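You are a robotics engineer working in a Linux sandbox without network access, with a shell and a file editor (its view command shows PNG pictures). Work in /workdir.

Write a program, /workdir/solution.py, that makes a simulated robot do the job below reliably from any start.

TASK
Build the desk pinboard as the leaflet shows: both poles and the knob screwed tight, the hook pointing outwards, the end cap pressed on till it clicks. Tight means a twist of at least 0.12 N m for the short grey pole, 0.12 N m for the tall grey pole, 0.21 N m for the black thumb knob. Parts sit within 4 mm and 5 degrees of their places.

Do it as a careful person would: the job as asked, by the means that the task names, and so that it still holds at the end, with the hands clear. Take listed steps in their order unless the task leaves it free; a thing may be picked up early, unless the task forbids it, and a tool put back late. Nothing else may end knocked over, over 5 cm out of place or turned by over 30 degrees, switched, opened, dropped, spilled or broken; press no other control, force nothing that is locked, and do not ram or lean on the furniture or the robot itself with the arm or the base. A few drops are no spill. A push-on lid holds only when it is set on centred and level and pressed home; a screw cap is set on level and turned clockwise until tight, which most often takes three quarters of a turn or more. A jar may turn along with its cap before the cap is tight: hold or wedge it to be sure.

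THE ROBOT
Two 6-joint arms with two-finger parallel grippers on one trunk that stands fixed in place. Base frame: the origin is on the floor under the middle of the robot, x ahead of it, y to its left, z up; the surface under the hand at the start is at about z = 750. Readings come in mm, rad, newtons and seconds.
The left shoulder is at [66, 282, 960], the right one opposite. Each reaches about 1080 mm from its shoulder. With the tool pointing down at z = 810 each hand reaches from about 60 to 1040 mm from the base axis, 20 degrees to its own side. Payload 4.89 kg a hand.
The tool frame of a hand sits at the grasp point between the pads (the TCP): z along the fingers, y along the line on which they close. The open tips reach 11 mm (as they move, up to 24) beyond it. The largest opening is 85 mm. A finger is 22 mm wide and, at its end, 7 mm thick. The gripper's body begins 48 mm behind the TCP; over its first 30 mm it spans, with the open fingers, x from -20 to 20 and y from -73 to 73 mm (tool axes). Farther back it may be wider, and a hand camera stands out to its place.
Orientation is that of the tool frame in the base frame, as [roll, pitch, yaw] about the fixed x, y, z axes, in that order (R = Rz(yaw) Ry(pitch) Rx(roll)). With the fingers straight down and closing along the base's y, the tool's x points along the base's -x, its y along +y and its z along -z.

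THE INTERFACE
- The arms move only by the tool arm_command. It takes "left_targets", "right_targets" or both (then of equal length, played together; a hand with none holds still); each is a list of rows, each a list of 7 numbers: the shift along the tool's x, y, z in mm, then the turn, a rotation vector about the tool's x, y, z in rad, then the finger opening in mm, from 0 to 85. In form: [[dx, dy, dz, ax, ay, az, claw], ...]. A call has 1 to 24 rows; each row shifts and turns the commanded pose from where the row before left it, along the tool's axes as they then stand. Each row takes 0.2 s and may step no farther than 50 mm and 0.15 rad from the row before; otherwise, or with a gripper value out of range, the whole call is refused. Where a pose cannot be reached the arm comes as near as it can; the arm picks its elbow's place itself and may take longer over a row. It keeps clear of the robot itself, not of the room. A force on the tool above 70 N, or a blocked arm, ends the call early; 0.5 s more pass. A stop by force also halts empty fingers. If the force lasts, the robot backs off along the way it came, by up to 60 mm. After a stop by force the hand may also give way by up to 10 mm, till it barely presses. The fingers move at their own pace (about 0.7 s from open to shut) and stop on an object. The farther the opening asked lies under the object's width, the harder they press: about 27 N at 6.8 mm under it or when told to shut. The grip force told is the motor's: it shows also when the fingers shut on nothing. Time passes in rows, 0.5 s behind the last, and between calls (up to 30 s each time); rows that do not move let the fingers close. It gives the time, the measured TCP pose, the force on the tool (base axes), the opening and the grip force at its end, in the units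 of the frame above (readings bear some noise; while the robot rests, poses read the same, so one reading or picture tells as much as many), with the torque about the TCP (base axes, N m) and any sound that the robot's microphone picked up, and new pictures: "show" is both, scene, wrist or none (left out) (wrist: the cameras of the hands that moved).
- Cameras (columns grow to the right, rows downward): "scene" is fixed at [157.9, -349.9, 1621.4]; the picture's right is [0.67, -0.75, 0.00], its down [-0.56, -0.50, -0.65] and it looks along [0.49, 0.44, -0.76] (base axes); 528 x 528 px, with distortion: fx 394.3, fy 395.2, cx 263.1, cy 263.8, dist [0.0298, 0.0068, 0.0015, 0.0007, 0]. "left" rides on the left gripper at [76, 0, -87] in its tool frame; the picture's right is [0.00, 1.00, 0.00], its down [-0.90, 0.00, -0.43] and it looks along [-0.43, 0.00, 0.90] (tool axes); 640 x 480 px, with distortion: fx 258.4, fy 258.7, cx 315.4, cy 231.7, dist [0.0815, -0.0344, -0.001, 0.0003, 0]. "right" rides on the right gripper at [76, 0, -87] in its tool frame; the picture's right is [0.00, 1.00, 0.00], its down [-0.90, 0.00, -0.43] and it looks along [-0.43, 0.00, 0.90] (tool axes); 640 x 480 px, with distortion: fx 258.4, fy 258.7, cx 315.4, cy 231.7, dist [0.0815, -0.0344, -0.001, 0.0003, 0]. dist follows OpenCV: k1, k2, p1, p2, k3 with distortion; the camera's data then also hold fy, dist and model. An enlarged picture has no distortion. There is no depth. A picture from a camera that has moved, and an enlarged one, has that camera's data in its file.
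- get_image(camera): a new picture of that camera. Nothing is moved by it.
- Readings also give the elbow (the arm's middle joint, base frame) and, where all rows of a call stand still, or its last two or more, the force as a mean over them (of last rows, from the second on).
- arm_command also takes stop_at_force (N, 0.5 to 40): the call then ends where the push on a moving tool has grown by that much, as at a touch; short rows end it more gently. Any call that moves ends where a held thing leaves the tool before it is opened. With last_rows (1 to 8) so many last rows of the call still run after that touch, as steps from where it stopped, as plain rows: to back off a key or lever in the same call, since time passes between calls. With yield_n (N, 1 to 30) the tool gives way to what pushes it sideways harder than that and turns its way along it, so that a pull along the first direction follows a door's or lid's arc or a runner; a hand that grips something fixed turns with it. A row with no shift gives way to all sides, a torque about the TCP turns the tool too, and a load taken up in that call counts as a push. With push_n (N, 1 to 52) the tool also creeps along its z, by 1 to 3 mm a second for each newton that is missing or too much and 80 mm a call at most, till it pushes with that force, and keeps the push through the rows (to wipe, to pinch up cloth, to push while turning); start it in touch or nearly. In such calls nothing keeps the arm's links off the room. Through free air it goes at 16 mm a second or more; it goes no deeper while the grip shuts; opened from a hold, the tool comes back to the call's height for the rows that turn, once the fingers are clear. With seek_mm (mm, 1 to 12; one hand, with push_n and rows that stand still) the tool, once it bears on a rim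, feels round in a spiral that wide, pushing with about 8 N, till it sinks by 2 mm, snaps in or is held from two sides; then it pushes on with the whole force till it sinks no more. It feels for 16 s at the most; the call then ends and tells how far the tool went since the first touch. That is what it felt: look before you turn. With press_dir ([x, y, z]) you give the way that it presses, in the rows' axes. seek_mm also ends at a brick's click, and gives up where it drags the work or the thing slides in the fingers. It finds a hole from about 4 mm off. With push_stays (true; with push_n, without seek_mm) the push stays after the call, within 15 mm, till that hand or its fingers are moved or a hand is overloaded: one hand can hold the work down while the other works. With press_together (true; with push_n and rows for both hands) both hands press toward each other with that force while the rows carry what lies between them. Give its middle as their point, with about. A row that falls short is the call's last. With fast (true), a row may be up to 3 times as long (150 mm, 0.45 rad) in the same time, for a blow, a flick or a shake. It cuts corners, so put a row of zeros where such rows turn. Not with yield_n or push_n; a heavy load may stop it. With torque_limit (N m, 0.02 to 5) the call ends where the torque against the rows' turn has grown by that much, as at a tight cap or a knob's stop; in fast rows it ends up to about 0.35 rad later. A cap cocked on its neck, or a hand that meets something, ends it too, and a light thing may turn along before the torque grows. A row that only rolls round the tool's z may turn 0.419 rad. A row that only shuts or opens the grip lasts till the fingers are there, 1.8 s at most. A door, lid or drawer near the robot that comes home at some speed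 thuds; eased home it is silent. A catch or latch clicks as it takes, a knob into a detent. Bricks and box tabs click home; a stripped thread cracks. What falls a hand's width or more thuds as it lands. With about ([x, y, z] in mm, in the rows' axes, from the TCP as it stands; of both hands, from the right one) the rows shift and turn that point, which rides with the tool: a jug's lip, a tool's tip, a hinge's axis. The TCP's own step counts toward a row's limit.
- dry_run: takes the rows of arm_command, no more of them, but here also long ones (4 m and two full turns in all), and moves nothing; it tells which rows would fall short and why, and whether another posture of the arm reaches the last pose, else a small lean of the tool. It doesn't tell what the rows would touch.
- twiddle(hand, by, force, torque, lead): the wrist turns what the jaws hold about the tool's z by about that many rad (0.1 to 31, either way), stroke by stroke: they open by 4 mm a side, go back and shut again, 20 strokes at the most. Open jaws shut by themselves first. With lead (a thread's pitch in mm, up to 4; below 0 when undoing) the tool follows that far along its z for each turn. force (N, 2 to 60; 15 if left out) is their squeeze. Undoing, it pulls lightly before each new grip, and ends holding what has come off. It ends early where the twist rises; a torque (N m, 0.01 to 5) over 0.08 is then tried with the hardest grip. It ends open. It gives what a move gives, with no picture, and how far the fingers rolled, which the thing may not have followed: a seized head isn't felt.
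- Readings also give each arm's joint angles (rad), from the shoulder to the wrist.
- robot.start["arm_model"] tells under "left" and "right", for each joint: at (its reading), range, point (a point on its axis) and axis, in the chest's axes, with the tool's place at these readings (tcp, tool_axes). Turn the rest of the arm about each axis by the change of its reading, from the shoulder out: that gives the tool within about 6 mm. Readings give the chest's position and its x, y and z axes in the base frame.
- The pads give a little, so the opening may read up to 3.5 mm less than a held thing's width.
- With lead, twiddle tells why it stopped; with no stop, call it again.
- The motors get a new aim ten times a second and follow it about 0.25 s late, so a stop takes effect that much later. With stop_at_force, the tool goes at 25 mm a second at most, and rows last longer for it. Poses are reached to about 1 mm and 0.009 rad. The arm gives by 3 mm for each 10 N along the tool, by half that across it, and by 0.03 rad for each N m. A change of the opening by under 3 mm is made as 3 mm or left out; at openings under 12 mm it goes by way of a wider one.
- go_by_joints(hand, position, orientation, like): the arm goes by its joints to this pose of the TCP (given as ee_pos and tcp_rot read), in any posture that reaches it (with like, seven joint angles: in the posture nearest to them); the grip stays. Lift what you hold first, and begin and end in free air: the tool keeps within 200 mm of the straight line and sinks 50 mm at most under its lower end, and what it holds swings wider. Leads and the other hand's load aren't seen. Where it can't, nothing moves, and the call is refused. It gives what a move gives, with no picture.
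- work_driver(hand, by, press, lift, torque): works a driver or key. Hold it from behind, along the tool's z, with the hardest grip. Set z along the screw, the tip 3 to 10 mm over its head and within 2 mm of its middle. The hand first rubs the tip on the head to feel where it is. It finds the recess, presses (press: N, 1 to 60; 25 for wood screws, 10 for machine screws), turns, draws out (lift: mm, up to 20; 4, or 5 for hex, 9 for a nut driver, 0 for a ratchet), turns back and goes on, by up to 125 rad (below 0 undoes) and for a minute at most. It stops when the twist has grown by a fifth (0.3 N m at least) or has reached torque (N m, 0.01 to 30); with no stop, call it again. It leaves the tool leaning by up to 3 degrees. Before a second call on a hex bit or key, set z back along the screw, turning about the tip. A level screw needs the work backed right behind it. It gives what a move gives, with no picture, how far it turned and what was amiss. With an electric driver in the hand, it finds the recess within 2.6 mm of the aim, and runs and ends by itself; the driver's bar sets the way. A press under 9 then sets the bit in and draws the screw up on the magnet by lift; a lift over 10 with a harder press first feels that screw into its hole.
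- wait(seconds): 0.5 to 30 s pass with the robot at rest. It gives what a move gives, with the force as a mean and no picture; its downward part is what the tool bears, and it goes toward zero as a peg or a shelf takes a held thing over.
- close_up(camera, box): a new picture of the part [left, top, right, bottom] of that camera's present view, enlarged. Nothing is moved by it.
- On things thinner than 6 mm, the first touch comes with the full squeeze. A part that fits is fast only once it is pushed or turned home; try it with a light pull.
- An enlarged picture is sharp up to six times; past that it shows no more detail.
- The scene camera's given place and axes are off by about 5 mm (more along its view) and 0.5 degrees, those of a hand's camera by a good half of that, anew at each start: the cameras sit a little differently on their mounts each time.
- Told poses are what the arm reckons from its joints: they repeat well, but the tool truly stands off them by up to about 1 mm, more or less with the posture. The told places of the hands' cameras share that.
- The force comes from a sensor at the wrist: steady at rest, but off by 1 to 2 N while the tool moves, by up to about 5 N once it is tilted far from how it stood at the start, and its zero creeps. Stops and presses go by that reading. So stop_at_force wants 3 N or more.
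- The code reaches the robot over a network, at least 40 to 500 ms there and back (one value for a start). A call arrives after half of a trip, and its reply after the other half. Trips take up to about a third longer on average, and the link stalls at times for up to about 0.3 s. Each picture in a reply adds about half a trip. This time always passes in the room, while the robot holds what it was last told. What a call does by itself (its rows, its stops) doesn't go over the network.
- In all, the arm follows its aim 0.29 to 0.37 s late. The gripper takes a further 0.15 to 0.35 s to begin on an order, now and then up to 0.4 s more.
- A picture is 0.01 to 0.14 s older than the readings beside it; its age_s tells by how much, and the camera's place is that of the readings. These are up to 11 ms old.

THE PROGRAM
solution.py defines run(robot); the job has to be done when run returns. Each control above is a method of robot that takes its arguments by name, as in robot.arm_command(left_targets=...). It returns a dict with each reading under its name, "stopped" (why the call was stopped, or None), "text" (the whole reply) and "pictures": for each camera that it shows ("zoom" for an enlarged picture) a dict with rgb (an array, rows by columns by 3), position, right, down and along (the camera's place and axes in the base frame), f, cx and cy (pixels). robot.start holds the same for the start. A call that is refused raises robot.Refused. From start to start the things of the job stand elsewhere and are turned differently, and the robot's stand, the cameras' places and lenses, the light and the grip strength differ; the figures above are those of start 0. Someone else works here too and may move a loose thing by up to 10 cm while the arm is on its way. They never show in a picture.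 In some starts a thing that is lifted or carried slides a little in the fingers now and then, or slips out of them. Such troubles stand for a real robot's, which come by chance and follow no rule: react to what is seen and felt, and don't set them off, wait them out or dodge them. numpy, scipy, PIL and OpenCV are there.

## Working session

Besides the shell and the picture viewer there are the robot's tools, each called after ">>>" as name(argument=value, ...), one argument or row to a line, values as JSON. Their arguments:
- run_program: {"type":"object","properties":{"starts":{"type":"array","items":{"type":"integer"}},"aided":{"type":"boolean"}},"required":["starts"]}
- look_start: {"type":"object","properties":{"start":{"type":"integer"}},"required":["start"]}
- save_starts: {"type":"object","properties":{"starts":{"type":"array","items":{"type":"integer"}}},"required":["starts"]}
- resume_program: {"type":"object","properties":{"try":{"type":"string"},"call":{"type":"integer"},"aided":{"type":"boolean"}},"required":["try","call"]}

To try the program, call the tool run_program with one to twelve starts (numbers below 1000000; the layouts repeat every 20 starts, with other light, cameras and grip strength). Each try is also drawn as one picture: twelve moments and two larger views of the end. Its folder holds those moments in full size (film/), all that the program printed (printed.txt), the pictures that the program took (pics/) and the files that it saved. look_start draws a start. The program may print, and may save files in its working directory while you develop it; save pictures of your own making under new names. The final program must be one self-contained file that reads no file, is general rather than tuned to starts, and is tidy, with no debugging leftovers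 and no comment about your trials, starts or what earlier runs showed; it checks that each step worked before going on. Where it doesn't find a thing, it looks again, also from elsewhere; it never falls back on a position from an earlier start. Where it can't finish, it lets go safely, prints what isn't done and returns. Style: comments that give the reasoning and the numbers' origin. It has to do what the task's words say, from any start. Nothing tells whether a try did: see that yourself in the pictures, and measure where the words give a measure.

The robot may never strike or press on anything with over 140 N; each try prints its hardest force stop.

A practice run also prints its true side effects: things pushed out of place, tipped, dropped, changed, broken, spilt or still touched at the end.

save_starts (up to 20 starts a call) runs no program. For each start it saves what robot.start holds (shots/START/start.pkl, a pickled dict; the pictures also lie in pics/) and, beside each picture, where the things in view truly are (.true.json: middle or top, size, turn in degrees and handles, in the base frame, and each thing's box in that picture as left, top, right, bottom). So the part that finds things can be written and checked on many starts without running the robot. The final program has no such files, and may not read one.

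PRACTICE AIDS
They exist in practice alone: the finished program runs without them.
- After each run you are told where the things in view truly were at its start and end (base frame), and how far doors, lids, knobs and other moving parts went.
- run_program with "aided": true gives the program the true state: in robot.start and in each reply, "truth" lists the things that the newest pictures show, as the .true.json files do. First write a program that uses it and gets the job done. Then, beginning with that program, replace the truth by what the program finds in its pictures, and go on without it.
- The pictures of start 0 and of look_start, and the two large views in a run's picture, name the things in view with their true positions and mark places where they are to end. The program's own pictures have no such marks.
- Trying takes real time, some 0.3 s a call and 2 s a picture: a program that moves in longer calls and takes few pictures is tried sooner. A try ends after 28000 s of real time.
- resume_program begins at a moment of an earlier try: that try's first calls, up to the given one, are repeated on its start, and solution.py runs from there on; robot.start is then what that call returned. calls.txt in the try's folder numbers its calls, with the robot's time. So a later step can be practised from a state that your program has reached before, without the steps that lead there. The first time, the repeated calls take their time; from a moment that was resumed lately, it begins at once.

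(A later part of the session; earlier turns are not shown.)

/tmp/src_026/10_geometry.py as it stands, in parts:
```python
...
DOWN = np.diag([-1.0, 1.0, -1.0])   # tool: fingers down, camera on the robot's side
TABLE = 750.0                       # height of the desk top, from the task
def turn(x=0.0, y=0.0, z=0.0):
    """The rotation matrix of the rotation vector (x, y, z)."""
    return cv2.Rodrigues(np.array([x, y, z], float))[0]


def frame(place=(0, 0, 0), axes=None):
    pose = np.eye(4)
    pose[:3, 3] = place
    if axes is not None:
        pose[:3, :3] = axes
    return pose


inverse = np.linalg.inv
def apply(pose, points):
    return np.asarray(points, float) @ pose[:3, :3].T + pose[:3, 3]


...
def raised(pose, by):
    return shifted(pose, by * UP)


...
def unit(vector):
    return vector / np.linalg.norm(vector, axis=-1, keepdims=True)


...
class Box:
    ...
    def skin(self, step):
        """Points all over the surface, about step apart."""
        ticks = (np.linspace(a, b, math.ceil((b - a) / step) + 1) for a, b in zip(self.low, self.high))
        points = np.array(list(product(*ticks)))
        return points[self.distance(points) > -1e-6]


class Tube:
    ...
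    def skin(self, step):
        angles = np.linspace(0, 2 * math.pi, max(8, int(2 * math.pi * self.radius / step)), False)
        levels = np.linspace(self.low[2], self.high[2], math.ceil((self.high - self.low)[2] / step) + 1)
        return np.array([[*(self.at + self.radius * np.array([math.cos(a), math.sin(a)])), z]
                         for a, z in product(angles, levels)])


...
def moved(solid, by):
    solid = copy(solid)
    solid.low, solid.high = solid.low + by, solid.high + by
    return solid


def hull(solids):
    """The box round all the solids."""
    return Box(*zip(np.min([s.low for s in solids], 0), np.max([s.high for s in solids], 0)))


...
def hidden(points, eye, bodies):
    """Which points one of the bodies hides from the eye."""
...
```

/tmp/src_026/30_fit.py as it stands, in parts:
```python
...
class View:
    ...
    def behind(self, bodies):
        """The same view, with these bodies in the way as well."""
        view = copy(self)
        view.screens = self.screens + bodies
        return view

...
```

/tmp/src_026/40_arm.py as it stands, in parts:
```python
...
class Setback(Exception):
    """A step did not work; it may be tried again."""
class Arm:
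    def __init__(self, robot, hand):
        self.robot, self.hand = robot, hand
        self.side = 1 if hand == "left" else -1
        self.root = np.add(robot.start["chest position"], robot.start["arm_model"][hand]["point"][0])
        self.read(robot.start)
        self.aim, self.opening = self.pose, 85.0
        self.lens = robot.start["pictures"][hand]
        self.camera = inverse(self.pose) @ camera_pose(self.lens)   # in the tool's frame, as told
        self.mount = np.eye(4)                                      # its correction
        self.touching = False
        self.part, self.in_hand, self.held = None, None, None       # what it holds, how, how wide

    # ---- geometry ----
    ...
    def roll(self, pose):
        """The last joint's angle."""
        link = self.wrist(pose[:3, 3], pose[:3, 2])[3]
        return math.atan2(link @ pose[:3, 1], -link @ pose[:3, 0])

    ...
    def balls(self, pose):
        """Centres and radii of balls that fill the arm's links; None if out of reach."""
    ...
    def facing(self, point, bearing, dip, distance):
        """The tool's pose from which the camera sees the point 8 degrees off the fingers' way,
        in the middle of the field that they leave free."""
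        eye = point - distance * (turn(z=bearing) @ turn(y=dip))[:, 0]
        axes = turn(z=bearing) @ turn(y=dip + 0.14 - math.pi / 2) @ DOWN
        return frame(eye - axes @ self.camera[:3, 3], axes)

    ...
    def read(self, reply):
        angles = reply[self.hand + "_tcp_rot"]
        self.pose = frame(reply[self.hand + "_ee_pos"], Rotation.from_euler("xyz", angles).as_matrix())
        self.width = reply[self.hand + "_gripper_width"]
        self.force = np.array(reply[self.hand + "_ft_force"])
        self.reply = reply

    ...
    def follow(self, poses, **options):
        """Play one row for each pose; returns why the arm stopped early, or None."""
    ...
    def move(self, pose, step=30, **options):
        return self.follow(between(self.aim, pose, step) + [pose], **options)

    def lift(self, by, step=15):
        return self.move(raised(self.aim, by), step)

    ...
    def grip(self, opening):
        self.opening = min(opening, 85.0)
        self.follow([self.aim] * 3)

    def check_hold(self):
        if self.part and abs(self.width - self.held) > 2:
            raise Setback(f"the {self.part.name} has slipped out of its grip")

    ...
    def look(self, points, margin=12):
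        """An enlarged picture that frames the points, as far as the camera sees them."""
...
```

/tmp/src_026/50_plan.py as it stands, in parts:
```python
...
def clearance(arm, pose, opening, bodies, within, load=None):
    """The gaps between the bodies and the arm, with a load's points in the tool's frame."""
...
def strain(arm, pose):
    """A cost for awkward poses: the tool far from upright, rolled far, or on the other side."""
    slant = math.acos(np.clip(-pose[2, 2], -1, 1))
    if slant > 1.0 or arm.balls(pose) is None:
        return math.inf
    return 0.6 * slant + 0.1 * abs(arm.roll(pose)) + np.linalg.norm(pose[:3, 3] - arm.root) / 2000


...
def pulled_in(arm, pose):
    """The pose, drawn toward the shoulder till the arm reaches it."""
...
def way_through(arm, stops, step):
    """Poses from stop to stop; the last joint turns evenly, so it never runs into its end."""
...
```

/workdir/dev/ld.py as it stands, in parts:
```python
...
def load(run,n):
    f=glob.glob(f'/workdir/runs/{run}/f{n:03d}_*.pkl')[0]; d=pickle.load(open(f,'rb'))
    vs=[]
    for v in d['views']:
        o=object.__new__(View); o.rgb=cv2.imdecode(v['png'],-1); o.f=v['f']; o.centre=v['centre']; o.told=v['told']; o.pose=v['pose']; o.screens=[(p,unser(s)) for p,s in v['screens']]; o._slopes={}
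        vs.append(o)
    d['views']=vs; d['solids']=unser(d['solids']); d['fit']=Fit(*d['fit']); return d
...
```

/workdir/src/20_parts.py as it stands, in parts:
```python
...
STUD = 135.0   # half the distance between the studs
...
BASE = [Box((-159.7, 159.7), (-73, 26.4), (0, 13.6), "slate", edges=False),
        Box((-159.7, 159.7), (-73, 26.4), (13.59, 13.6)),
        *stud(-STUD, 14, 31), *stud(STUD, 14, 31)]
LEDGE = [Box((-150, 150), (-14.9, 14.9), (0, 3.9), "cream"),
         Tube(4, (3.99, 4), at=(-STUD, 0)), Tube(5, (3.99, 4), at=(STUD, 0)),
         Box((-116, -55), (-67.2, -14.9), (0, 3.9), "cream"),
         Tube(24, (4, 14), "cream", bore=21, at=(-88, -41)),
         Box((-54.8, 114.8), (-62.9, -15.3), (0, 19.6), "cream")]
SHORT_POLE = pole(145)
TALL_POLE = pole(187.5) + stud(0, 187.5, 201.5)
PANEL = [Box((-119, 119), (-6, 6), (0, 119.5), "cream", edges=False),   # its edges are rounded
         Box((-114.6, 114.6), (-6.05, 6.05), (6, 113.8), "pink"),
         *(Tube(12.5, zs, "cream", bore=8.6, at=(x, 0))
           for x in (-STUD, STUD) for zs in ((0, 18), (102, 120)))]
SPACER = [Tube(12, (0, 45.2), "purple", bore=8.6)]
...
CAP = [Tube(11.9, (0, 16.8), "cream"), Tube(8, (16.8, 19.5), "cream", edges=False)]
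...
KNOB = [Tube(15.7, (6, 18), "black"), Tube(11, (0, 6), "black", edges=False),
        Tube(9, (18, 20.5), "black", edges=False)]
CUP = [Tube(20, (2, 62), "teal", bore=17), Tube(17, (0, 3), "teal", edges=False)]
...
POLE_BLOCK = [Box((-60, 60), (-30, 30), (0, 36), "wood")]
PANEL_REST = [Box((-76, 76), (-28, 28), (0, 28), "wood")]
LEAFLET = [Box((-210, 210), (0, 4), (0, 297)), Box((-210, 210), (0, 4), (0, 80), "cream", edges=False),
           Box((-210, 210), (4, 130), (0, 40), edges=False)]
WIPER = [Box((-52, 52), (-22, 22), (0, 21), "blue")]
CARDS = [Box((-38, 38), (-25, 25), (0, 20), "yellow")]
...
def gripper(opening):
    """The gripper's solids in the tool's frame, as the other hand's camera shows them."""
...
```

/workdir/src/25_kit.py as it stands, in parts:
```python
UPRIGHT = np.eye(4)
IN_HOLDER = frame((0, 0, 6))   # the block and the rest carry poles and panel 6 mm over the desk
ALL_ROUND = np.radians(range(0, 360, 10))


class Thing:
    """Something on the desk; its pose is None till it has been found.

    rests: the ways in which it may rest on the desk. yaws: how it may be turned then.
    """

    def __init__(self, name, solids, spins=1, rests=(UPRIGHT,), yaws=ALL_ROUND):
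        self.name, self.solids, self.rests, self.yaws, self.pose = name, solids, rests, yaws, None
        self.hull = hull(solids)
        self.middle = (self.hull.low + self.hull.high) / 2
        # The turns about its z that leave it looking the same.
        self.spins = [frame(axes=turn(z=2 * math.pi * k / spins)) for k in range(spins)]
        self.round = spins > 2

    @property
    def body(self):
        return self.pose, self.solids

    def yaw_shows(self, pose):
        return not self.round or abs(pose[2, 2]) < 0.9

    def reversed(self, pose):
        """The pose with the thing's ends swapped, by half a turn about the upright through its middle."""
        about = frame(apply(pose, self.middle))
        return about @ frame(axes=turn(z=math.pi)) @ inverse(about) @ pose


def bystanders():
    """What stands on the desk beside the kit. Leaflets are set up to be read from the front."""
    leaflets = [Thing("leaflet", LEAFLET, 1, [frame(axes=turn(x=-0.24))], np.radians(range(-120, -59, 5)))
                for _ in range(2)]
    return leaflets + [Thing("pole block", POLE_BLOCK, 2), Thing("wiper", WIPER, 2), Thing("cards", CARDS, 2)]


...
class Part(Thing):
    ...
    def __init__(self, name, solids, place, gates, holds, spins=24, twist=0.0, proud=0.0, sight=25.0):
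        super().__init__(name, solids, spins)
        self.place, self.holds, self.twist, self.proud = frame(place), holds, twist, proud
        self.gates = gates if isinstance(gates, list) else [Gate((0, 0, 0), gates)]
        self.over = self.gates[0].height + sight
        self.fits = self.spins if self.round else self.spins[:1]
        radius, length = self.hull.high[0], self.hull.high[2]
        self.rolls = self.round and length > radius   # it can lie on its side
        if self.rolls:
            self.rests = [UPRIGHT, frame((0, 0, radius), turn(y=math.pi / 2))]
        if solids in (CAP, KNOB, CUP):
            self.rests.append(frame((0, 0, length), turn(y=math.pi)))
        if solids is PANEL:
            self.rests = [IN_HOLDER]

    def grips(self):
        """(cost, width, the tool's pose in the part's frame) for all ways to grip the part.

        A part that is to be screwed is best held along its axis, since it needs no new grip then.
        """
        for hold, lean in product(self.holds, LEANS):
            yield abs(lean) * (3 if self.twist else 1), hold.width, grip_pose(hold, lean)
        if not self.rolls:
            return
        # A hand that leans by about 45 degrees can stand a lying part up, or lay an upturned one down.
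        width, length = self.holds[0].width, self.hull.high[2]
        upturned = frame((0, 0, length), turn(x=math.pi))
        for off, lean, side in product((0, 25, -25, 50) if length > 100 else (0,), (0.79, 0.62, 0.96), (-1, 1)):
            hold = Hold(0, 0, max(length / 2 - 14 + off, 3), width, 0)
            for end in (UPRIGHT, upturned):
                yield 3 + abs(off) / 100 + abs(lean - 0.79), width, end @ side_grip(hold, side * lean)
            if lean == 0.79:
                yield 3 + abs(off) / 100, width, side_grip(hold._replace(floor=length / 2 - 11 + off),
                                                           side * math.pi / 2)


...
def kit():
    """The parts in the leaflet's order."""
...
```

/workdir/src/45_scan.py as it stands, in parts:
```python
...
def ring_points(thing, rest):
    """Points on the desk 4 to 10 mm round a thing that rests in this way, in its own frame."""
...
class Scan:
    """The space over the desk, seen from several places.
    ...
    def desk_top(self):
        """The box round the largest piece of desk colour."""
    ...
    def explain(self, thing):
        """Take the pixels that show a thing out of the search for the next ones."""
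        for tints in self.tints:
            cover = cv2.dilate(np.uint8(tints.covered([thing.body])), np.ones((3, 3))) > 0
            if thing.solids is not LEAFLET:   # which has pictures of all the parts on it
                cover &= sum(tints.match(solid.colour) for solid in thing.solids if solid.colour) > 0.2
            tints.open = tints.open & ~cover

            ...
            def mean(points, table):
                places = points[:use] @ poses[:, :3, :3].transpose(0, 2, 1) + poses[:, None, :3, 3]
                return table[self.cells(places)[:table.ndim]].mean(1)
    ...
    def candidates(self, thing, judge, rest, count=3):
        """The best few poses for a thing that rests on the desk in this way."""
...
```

```bash
cd /workdir && python3 - <<'EOF'
import re
p='src/25_kit.py'; s=open(p).read()
s=s.replace('''    rests: the ways in which it may rest on the desk. yaws: how it may be turned then.
    """

    def __init__(self, name, solids, spins=1, rests=(UPRIGHT,), yaws=ALL_ROUND):
        self.name, self.solids, self.rests, self.yaws, self.pose = name, solids, rests, yaws, None
''','''    rests: the ways in which it is set out on the desk. yaws: how it may be turned then.
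    falls: the other ways in which it may come to rest, looked for once it has gone astray.
    """

    def __init__(self, name, solids, spins=1, rests=(UPRIGHT,), yaws=ALL_ROUND):
        self.name, self.solids, self.rests, self.yaws, self.pose = name, solids, rests, yaws, None
        self.falls, self.astray = [], False
''')
s=s.replace('''        self.rolls = self.round and length > radius   # it can lie on its side
        if self.rolls:
            self.rests = [UPRIGHT, frame((0, 0, radius), turn(y=math.pi / 2))]
        if solids in (CAP, KNOB, CUP):
            self.rests.append(frame((0, 0, length), turn(y=math.pi)))
        if solids is PANEL:
            self.rests = [IN_HOLDER]
''','''        self.rolls = self.round and length > radius   # it can lie on its side
        if self.rolls:
            self.falls.append(frame((0, 0, radius), turn(y=math.pi / 2)))
        if solids in (CAP, KNOB, CUP):
            self.falls.append(frame((0, 0, length), turn(y=math.pi)))
        if solids in POLES + (PANEL,):
            self.rests = [] if self.round else [IN_HOLDER]   # the poles are looked for in their block
''')
s=s.replace('''ALL_ROUND = np.radians(range(0, 360, 10))
''','''ALL_ROUND = np.radians(range(0, 360, 10))
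POLES = (SHORT_POLE, TALL_POLE)
''')
s=s.replace('''    def grips(self):
''','''    def rims(self, goal):
        """The middles of the rims that the part first goes over, when its place is the goal."""
        gate = self.gates[0]
        points = [(-STUD, 0, 0), (STUD, 0, 0)] if self.solids is LEDGE else [gate.point]
        return apply(raised(goal, gate.height), points)

    def grips(self):
''')
s=s.replace('''def bystanders():
    """What stands on the desk beside the kit. Leaflets are set up to be read from the front."""
    leaflets = [Thing("leaflet", LEAFLET, 1, [frame(axes=turn(x=-0.24))], np.radians(range(-120, -59, 5)))
                for _ in range(2)]
    return leaflets + [Thing("pole block", POLE_BLOCK, 2), Thing("wiper", WIPER, 2), Thing("cards", CARDS, 2)]
''','''def bystanders():
    """What stands on the desk beside the kit. Leaflets are set up to be read from the front."""
    leaflets = [Thing("leaflet", LEAFLET, 1, [frame(axes=turn(x=-0.24))], np.radians(range(-120, -59, 5)))
                for _ in range(2)]
    return leaflets + [Thing("wiper", WIPER, 2), Thing("cards", CARDS, 2)]
''')
open(p,'w').write(s)

p='src/40_arm.py'; s=open(p).read()
s=s.replace('''        self.touching = False
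''','''        self.touching = False
        self.refused = []                                           # poses that it would not go to
''',1)
s=s.replace('''    def check_hold(self):
''','''    def load(self):
        """Points on what it holds, in the tool's frame."""
        return apply(self.in_hand, skin(self.part.solids, 12)) if self.part else None

    def check_hold(self):
''')
open(p,'w').write(s)

p='src/50_plan.py'; s=open(p).read()
s=s.replace('''    """A cost for awkward poses: the tool far from upright, rolled far, or on the other side."""
    slant = math.acos(np.clip(-pose[2, 2], -1, 1))
    if slant > 1.0 or arm.balls(pose) is None:
        return math.inf
    return 0.6 * slant + 0.1 * abs(arm.roll(pose)) + np.linalg.norm(pose[:3, 3] - arm.root) / 2000
''','''    """A cost for awkward poses: far from upright, rolled far, far away, or like one that failed."""
    slant = math.acos(np.clip(-pose[2, 2], -1, 1))
    if slant > 1.0 or arm.balls(pose) is None:
        return math.inf
    failures = sum(np.linalg.norm((pose - other)[:3] * [100, 100, 100, 0.5]) < 70 for other in arm.refused)
    return (0.6 * slant + 0.1 * abs(arm.roll(pose)) + np.linalg.norm(pose[:3, 3] - arm.root) / 2000
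            + 2 * failures)
''')
open(p,'w').write(s)
EOF
git mv 2>/dev/null; rm src/60_job.py
cat > src/55_desk.py <<'EOF'


# ======================================================================================
# The desk as the robot knows it, and moving about over it
# ======================================================================================

HOVER = 55.0   # lifts a pole out of its block, and brings the finger tips over any part
SEEN = 0.55    # a thing's edges find a support of 0.65 to 1 at its place, under 0.45 elsewhere


class Desk:
    def __init__(self, robot):
        self.robot = robot
        self.arms = [Arm(robot, "left"), Arm(robot, "right")]
        self.base, self.parts = Thing("base", BASE), kit()
        self.block, self.rest = Thing("pole block", POLE_BLOCK, 2), Thing("panel rest", PANEL_REST, 2)
        self.things = [self.base, *self.parts, self.block, self.rest, *bystanders()]
        self.top, self.walls = None, []
        self.built = []   # the parts that are on the pinboard

    def bodies(self, *without):
        for arm in self.arms:
            if arm.part:
                arm.part.pose = arm.pose @ arm.in_hand
        return [thing.body for thing in self.things if thing.pose is not None and thing not in without]

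    def obstacles(self, arm, *without):
        other = self.other(arm)
        return self.bodies(arm.part, *without) + self.walls + other.bodies(other.aim, 10)

    def other(self, arm):
        return self.arms[arm is self.arms[0]]

    def to_do(self):
        return [part for part in self.parts if part not in self.built]

    def goal(self, part):
        return self.base.pose @ part.place

    def on_board(self, part):
        """Whether the part is on its stud or pole, however far down."""
        off = inverse(self.goal(part)) @ part.pose
        return np.linalg.norm(off[:2, 3]) < 4 and off[2, 2] > 0.98 and -4 < off[2, 3] < part.over

    def move_board(self, pose):
        for part in self.built:
            part.pose = pose @ inverse(self.base.pose) @ part.pose
        self.base.pose = pose

    # ---- moving ----

    def home(self, arm):
        """Where an arm waits: high, short of the desk, with its camera on the desk's middle."""
        return frame((400, 370 * arm.side, 1200), turn(z=-0.85 * arm.side) @ turn(y=-0.45) @ DOWN)

    def way(self, arm, start, goal):
        """The stops on a clear way, by way of the arm's home if need be; None if there is none."""
        plan = partial(route, arm, bodies=self.obstacles(arm), load=arm.load())
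        stops = plan(start, goal)
        if stops is None:
            there, back = plan(start, self.home(arm)), plan(self.home(arm), goal)
            stops = there and back and there + back[1:]
        return stops

    def go(self, arm, goal):
        if np.linalg.norm((goal - arm.aim)[:3] * [50, 50, 50, 1]) < 3:
            return
        stops = self.way(arm, arm.aim, goal)
        stopped = "no way is clear" if stops is None else arm.follow(
            way_through(arm, stops, 25 if arm.part else 40) + [goal])
        arm.check_hold()
        if stopped:
            arm.refused.append(goal)
            raise Setback(f"the {arm.hand} arm did not get there: {stopped}")

    def park(self, arm):
        self.go(arm, self.home(arm))
        if not arm.part and arm.opening < 85:
            arm.grip(85)   # open fingers leave the camera most room

    def travel(self, arm, goal, opening=None):
        """Go there with the other arm out of the way, and with the fingers no wider than need be."""
        self.park(self.other(arm))
        if opening is not None and opening < arm.opening:
            arm.grip(opening)
        self.go(arm, goal)
        if opening is not None and opening > arm.opening:
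            arm.grip(opening)

    def withdraw(self, arm):
        """Take a hand straight up, till it and what it holds are out from among the things."""
        for _ in range(10):
            if clearance(arm, arm.aim, arm.opening, self.obstacles(arm), 20.0, arm.load()).min() >= 20:
                break
            if arm.move(raised(arm.aim, 30), 5, stop_at_force=20):
                break
        arm.touching = False

    # ---- measuring ----

    def view(self, arm, points):
        return arm.look(points).behind(self.other(arm).bodies(self.other(arm).pose))

    def fit(self, solids, guess, views, subjects, *spreads, about=None):
        """Fit the subjects' solids to views in which all other things may hide something.

        Of several spreads, a later and wider one has to do clearly better to be believed.
        """
        views = [view.behind(self.bodies(*subjects)) for view in views]
        fits = [fit(solids, guess, views, spread, about) for spread in spreads]
        return max(enumerate(fits), key=lambda pair: pair[1].support - 0.05 * pair[0])[1]

    def measure(self, arm, thing, guess, *spreads):
        view = self.view(arm, apply(guess, thing.hull.skin(40)))
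        return self.fit(thing.solids, guess, [view], [thing], *spreads)

    def measure_loose(self, arm, part):
        """Look whether a loose part is still where it was, exactly where, and which way round."""
        if part.pose[2, 2] > 0.9:
            lean = 0.03 if part.solids in POLES + (PANEL,) else 0
            found = self.measure(arm, part, part.pose, (6, 6, 1, lean, lean, 0 if part.round else 0.04))
        else:
            # A fallen part's ends are told apart in close-ups of each.
            views = [self.view(arm, apply(part.pose, (0, 0, z)) + Box(*[(-30, 30)] * 3).skin(60))
                     for z in (5, part.hull.high[2] - 5)]
            same, other = (self.fit(part.solids, guess, views, [part], (6, 6, 1, 0, 0, 0.05))
                           for guess in (part.pose, part.reversed(part.pose)))
            found = other if other.support > same.support + 0.02 and part.solids is not SPACER else same
        if found.support < SEEN:
            raise Setback(f"the {part.name} is no longer where it was")
        part.pose = found.pose
EOF
cat > src/58_survey.py <<'EOF'


# ======================================================================================
# Looking over the whole desk: at the start, and whenever something is not as expected
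# ======================================================================================

class Survey:
    """Finds all things in a set of views, the large ones first, and updates their poses.

    Colours propose a few places for a thing; its edges decide among them and give its pose.
    What is not found keeps its pose, since it may only be hidden.
    """

    def __init__(self, desk, views):
        self.desk, self.views, self.scan = desk, views, Scan(views, desk.top)
        self.found = []
        held = [arm.part for arm in desk.arms]
        loose = [thing for thing in desk.things if thing not in [desk.rest, *desk.built, *held]]
        for thing in sorted(loose, key=lambda thing: -np.prod(thing.hull.high - thing.hull.low)):
            if thing is desk.base:
                self.find_board()
            elif self.find(thing, [thing]) and thing.solids is PANEL and not desk.on_board(thing):
                desk.rest.pose = thing.pose @ inverse(IN_HOLDER)

    def find_board(self):
        desk = self.desk
        board = Thing("board", BASE + placed(desk.built))
        board.pose = desk.base.pose
        if self.find(board, [desk.base, *desk.built]):
            desk.move_board(board.pose)

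    def expected(self, thing):
        """Where the thing was, and the places off the desk top where it may be."""
        desk = self.desk
        poses = [] if thing.pose is None else [thing.pose]
        if thing.solids in POLES and desk.block.pose is not None:
            poses += [desk.block.pose @ frame((x, 0, 0)) @ IN_HOLDER for x in (-32, 32)]
        if thing.astray and thing in desk.to_do()[:1] and desk.base.pose is not None:
            poses.append(raised(desk.goal(thing), thing.proud / 2))
        return poses

    def find(self, thing, subjects):
        judge = self.scan.judge(thing)
        guesses = self.expected(thing)
        for rest in [*thing.rests, *(thing.falls if thing.astray else [])]:
            poses = self.scan.candidates(thing, judge, rest)
            guesses += poses + [thing.reversed(pose) for pose in poses
                                if len(thing.spins) != 2 and thing.yaw_shows(pose)]

        def colour(pose):
            return judge(pose[None], ring_points(thing, raised(pose, -TABLE)))[0]

        best = (0, None)
        for shown, guess in sorted(((colour(guess), guess) for guess in guesses), key=lambda pair: -pair[0]):
            if shown < 0.08 or shown + 1 < best[0]:
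                break
            found = self.refine(thing, guess, subjects)
            if found.support > SEEN and found.support + colour(found.pose) > best[0]:
                best = (found.support + colour(found.pose), found.pose)
        if best[1] is not None:
            thing.pose = best[1]
            self.scan.explain(thing)
            self.found += subjects
        return best[1] is not None

    def refine(self, thing, guess, subjects):
        spreads = [(10, 10, 0, 0, 0, 0.06 if thing.yaw_shows(guess) else 0)]
        about = frame(apply(guess, thing.middle), turn(z=math.atan2(guess[1, 2], guess[0, 2])))
        if thing.astray:   # it may lie partly on something else
            spreads.append((10, 10, 15, 0, 0.2 if thing.yaw_shows(guess) else 0, spreads[0][5]))
        return self.desk.fit(thing.solids, guess, self.views, subjects, *spreads, about=about)


def placed(parts):
    """The parts' solids in the pinboard's frame."""
    return [moved(solid, part.place[:3, 3]) for part in parts for solid in part.solids]


class Surveyor:
    """Takes the hands' cameras over the desk."""

    def __init__(self, desk):
        self.desk = desk
        self.flights = 0
        self.scan = None   # the latest

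    def find_desk(self):
        """Find the desk's top and the walls, from high up and near the robot."""
        desk, room = self.desk, Box((300, 1200), (-950, 950), (TABLE, TABLE))
        for arm in desk.arms:
            arm.lift(1220 - arm.aim[2, 3], 45)
            arm.move(frame((540, 240 * arm.side, 1220), DOWN), 45)
        views = [desk.view(arm, room.skin(300)) for arm in desk.arms]
        # The task says that the desk lies under the hands at the start.
        desk.top = Scan(views, room, Box((600, 850), (-600, 550), (TABLE, TABLE))).desk_top()
        # The desk stands in a corner: walls rise about 20 mm behind its back and its left edge.
        back, left, far = *(desk.top.high[:2] + 15), 3000
        desk.walls = [(np.eye(4), [Box(*spans)]) for spans in (
            ((0, far), (-far, far), (TABLE - 150, TABLE)),
            ((back, far), (-far, far), (0, far)), ((0, far), (left, far), (0, far)))]

    def fly_over(self):
        """Four views from each free hand, 450 mm over the desk; each flight differs from the last."""
        desk, views = self.desk, []
        back, left = desk.top.high[:2]
        near, aside, yaw = ((290, 0, 0), (400, 110, 0.6), (220, -110, -0.6))[self.flights % 3]
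        self.flights += 1
        for arm in desk.arms:
            desk.park(arm)
        for arm in desk.arms:
            first, second = (230, 480) if arm.side > 0 else (730, 980)
            stations = [(near, first), (near - 200, first), (near - 200, second), (near, second)]
            for x, y in [] if arm.part else [(back - dx, left - dy - aside) for dx, dy in stations]:
                pose = pulled_in(arm, frame((x, y, 1200), turn(z=yaw) @ DOWN))
                if clearance(arm, pose, 85, desk.obstacles(arm), 25.0).min() >= 25:
                    desk.go(arm, pose)
                    strip = Box((desk.top.low[0], back), (y - 300, y + 300), (TABLE, TABLE))
                    views.append(desk.view(arm, strip.skin(300)))
            desk.park(arm)
        return views

    def survey(self, wanted):
        """Bring all poses up to date; look again from elsewhere till the wanted things are found."""
        views = []
        for _ in range(3):
            views = views[-8:] + self.fly_over()
            survey = Survey(self.desk, views)
            self.scan = survey.scan
            missing = [thing for thing in wanted if thing not in survey.found]
            if not missing:
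                return
            for thing in missing:
                thing.astray = True
        raise Setback("not found: " + ", ".join(thing.name for thing in missing))

    def calibrate(self):
        """Calibrate both cameras on the ledge, which is large, bright and sharp-edged."""
        desk, ledge = self.desk, self.desk.parts[0]
        self.survey([ledge])
        for arm in desk.arms:
            views = []
            for yaw, aside in ((0, 0), (-1.48, 0), (1.48, 0), (0, 100 * arm.side)):
                x, y, _ = apply(ledge.pose, ledge.middle)
                desk.travel(arm, frame((x, y + aside, 1060), turn(z=yaw) @ DOWN))
                views.append(arm.look(apply(ledge.pose, ledge.hull.skin(300)), 20))
            mount, pose, error = calibrate(LEDGE, ledge.pose, views, arm.mount)
            if not error < 1:
                raise Setback(f"the {arm.hand} camera's views of the ledge do not agree")
            arm.mount, ledge.pose = mount, pose

    def free_spots(self, part):
        """Places with bare desk far round them, the best first: roomy, and near the part."""
        room = VOXEL * cv2.distanceTransform(np.uint8(self.scan.bare > 0.5), cv2.DIST_L2, 5)
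        cells = np.argwhere(room > np.linalg.norm(part.hull.high - part.hull.low) / 2 + 15)
        places = self.scan.low[:2] + VOXEL * cells
        worth = np.minimum(room[tuple(cells.T)], 80) - 0.1 * np.linalg.norm(places - part.pose[:2, 3], axis=1)
        places = places[np.argsort(-worth)]
        while len(places):
            yield frame((*places[0], part.pose[2, 3]), part.pose[:3, :3])
            places = places[np.linalg.norm(places - places[0], axis=1) > 60]
EOF
cat > src/62_witness.py <<'EOF'


# ======================================================================================
# One hand's camera watches what the other hand does
# ======================================================================================

class Witness:
    """Measures a part against the rims on the board, from two sides.

    Part and board are seen in the same pictures, so the errors of arms and cameras cancel.
    keep_clear: bodies that the arm has to leave room for.
    """

    def __init__(self, desk, arm, part, rims, keep_clear=()):
        self.desk, self.arm, self.part, self.rims = desk, arm, part, rims
        self.lookouts = self.choose_lookouts(desk.obstacles(arm) + list(keep_clear))

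    def choose_lookouts(self, bodies):
        desk, arm, other = self.desk, self.arm, self.desk.other(self.arm)
        points = (self.rims[:, None] + Box((-9, 9), (-9, 9), (2, 12)).skin(20)).reshape(-1, 3)
        middle = points.mean(0)
        screens = desk.bodies(*([] if other.part else [self.part])) + other.bodies(other.aim)
        options = []
        for bearing, dip, distance in product(np.radians(range(-135, 136, 15)), (0.5, 0.75, 1.05),
                                              (260, 340, 450, 600)):
            pose = arm.facing(middle, bearing, dip, distance)
            cost = 0.3 * strain(arm, pose) + 0.5 * dip + distance / 900
            if cost < math.inf and clearance(arm, pose, arm.opening, bodies, 40.0).min() >= 30:
                eye = (pose @ arm.camera)[:3, 3]
                cost += 4 * hidden(points, eye, screens + [(pose, gripper(arm.opening))]).mean()
                options.append((cost, unit(middle - eye), pose))
        while len(options) > 1:
            pair = min(combinations(options, 2), key=lambda pair: (
                pair[0][0] + pair[1][0] + 2 * (pair[0][1] @ pair[1][1]) ** 2))
            poses = self.nearest_first([option[2] for option in pair])
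            barred = next((end for start, end in zip([arm.aim] + poses, poses)
                           if desk.way(arm, start, end) is None), None)
            if barred is None:
                return poses
            options = [option for option in options if option[2] is not barred]
        raise Setback("there is no room to look")

    def nearest_first(self, poses):
        return sorted(poses, key=lambda pose: np.linalg.norm(pose - self.arm.aim))

    def sight(self, spread, about=None):
        """The part's pose as both lookouts show it; it is expected well within the spread."""
        desk, arm, part, views = self.desk, self.arm, self.part, []
        marks, solids = landmarks(desk, part)
        for pose in self.nearest_first(self.lookouts):
            desk.go(arm, pose)
            whole = desk.view(arm, apply(desk.base.pose, hull(solids).skin(40)))
            close = [desk.view(arm, rim + Box(*[(-35, 35)] * 3).skin(70)) for rim in self.rims]
            board = desk.fit(solids, desk.base.pose, [whole] + close, marks, (5, 5, 3, 0.004, 0.004, 0.02),
                             about=frame(self.rims.mean(0)))
            if board.support < 0.45:
                raise Setback("the base is not where it was")
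            for view in close + [desk.view(arm, apply(part.pose, part.hull.skin(40)))]:
                view.pose = desk.base.pose @ inverse(board.pose) @ view.pose
                views.append(view)
        # In a grip the panel is as much thinner, rings and all, as the fingers have closed.
        holder = desk.other(arm)
        squash = np.diag([1, min(holder.width / 12, 1) if holder.part and part.solids is PANEL else 1, 1, 1])
        found = desk.fit(part.solids, part.pose @ squash, views, [part], np.divide(spread, 3), spread, about=about)
        if found.support < 0.45:
            raise Setback(f"the {part.name} is not seen where it should be")
        return found.pose @ inverse(squash)


def landmarks(desk, part):
    """The things that the part goes on to, and their solids in the pinboard's frame."""
    if part.solids is CUP:
        return desk.parts[:1], placed(desk.parts[:1])
    poles = [other for other in desk.built if other is not part and other.solids in POLES]
    return [desk.base] + poles, BASE + placed(poles)
EOF
```

```text
(no output)
```

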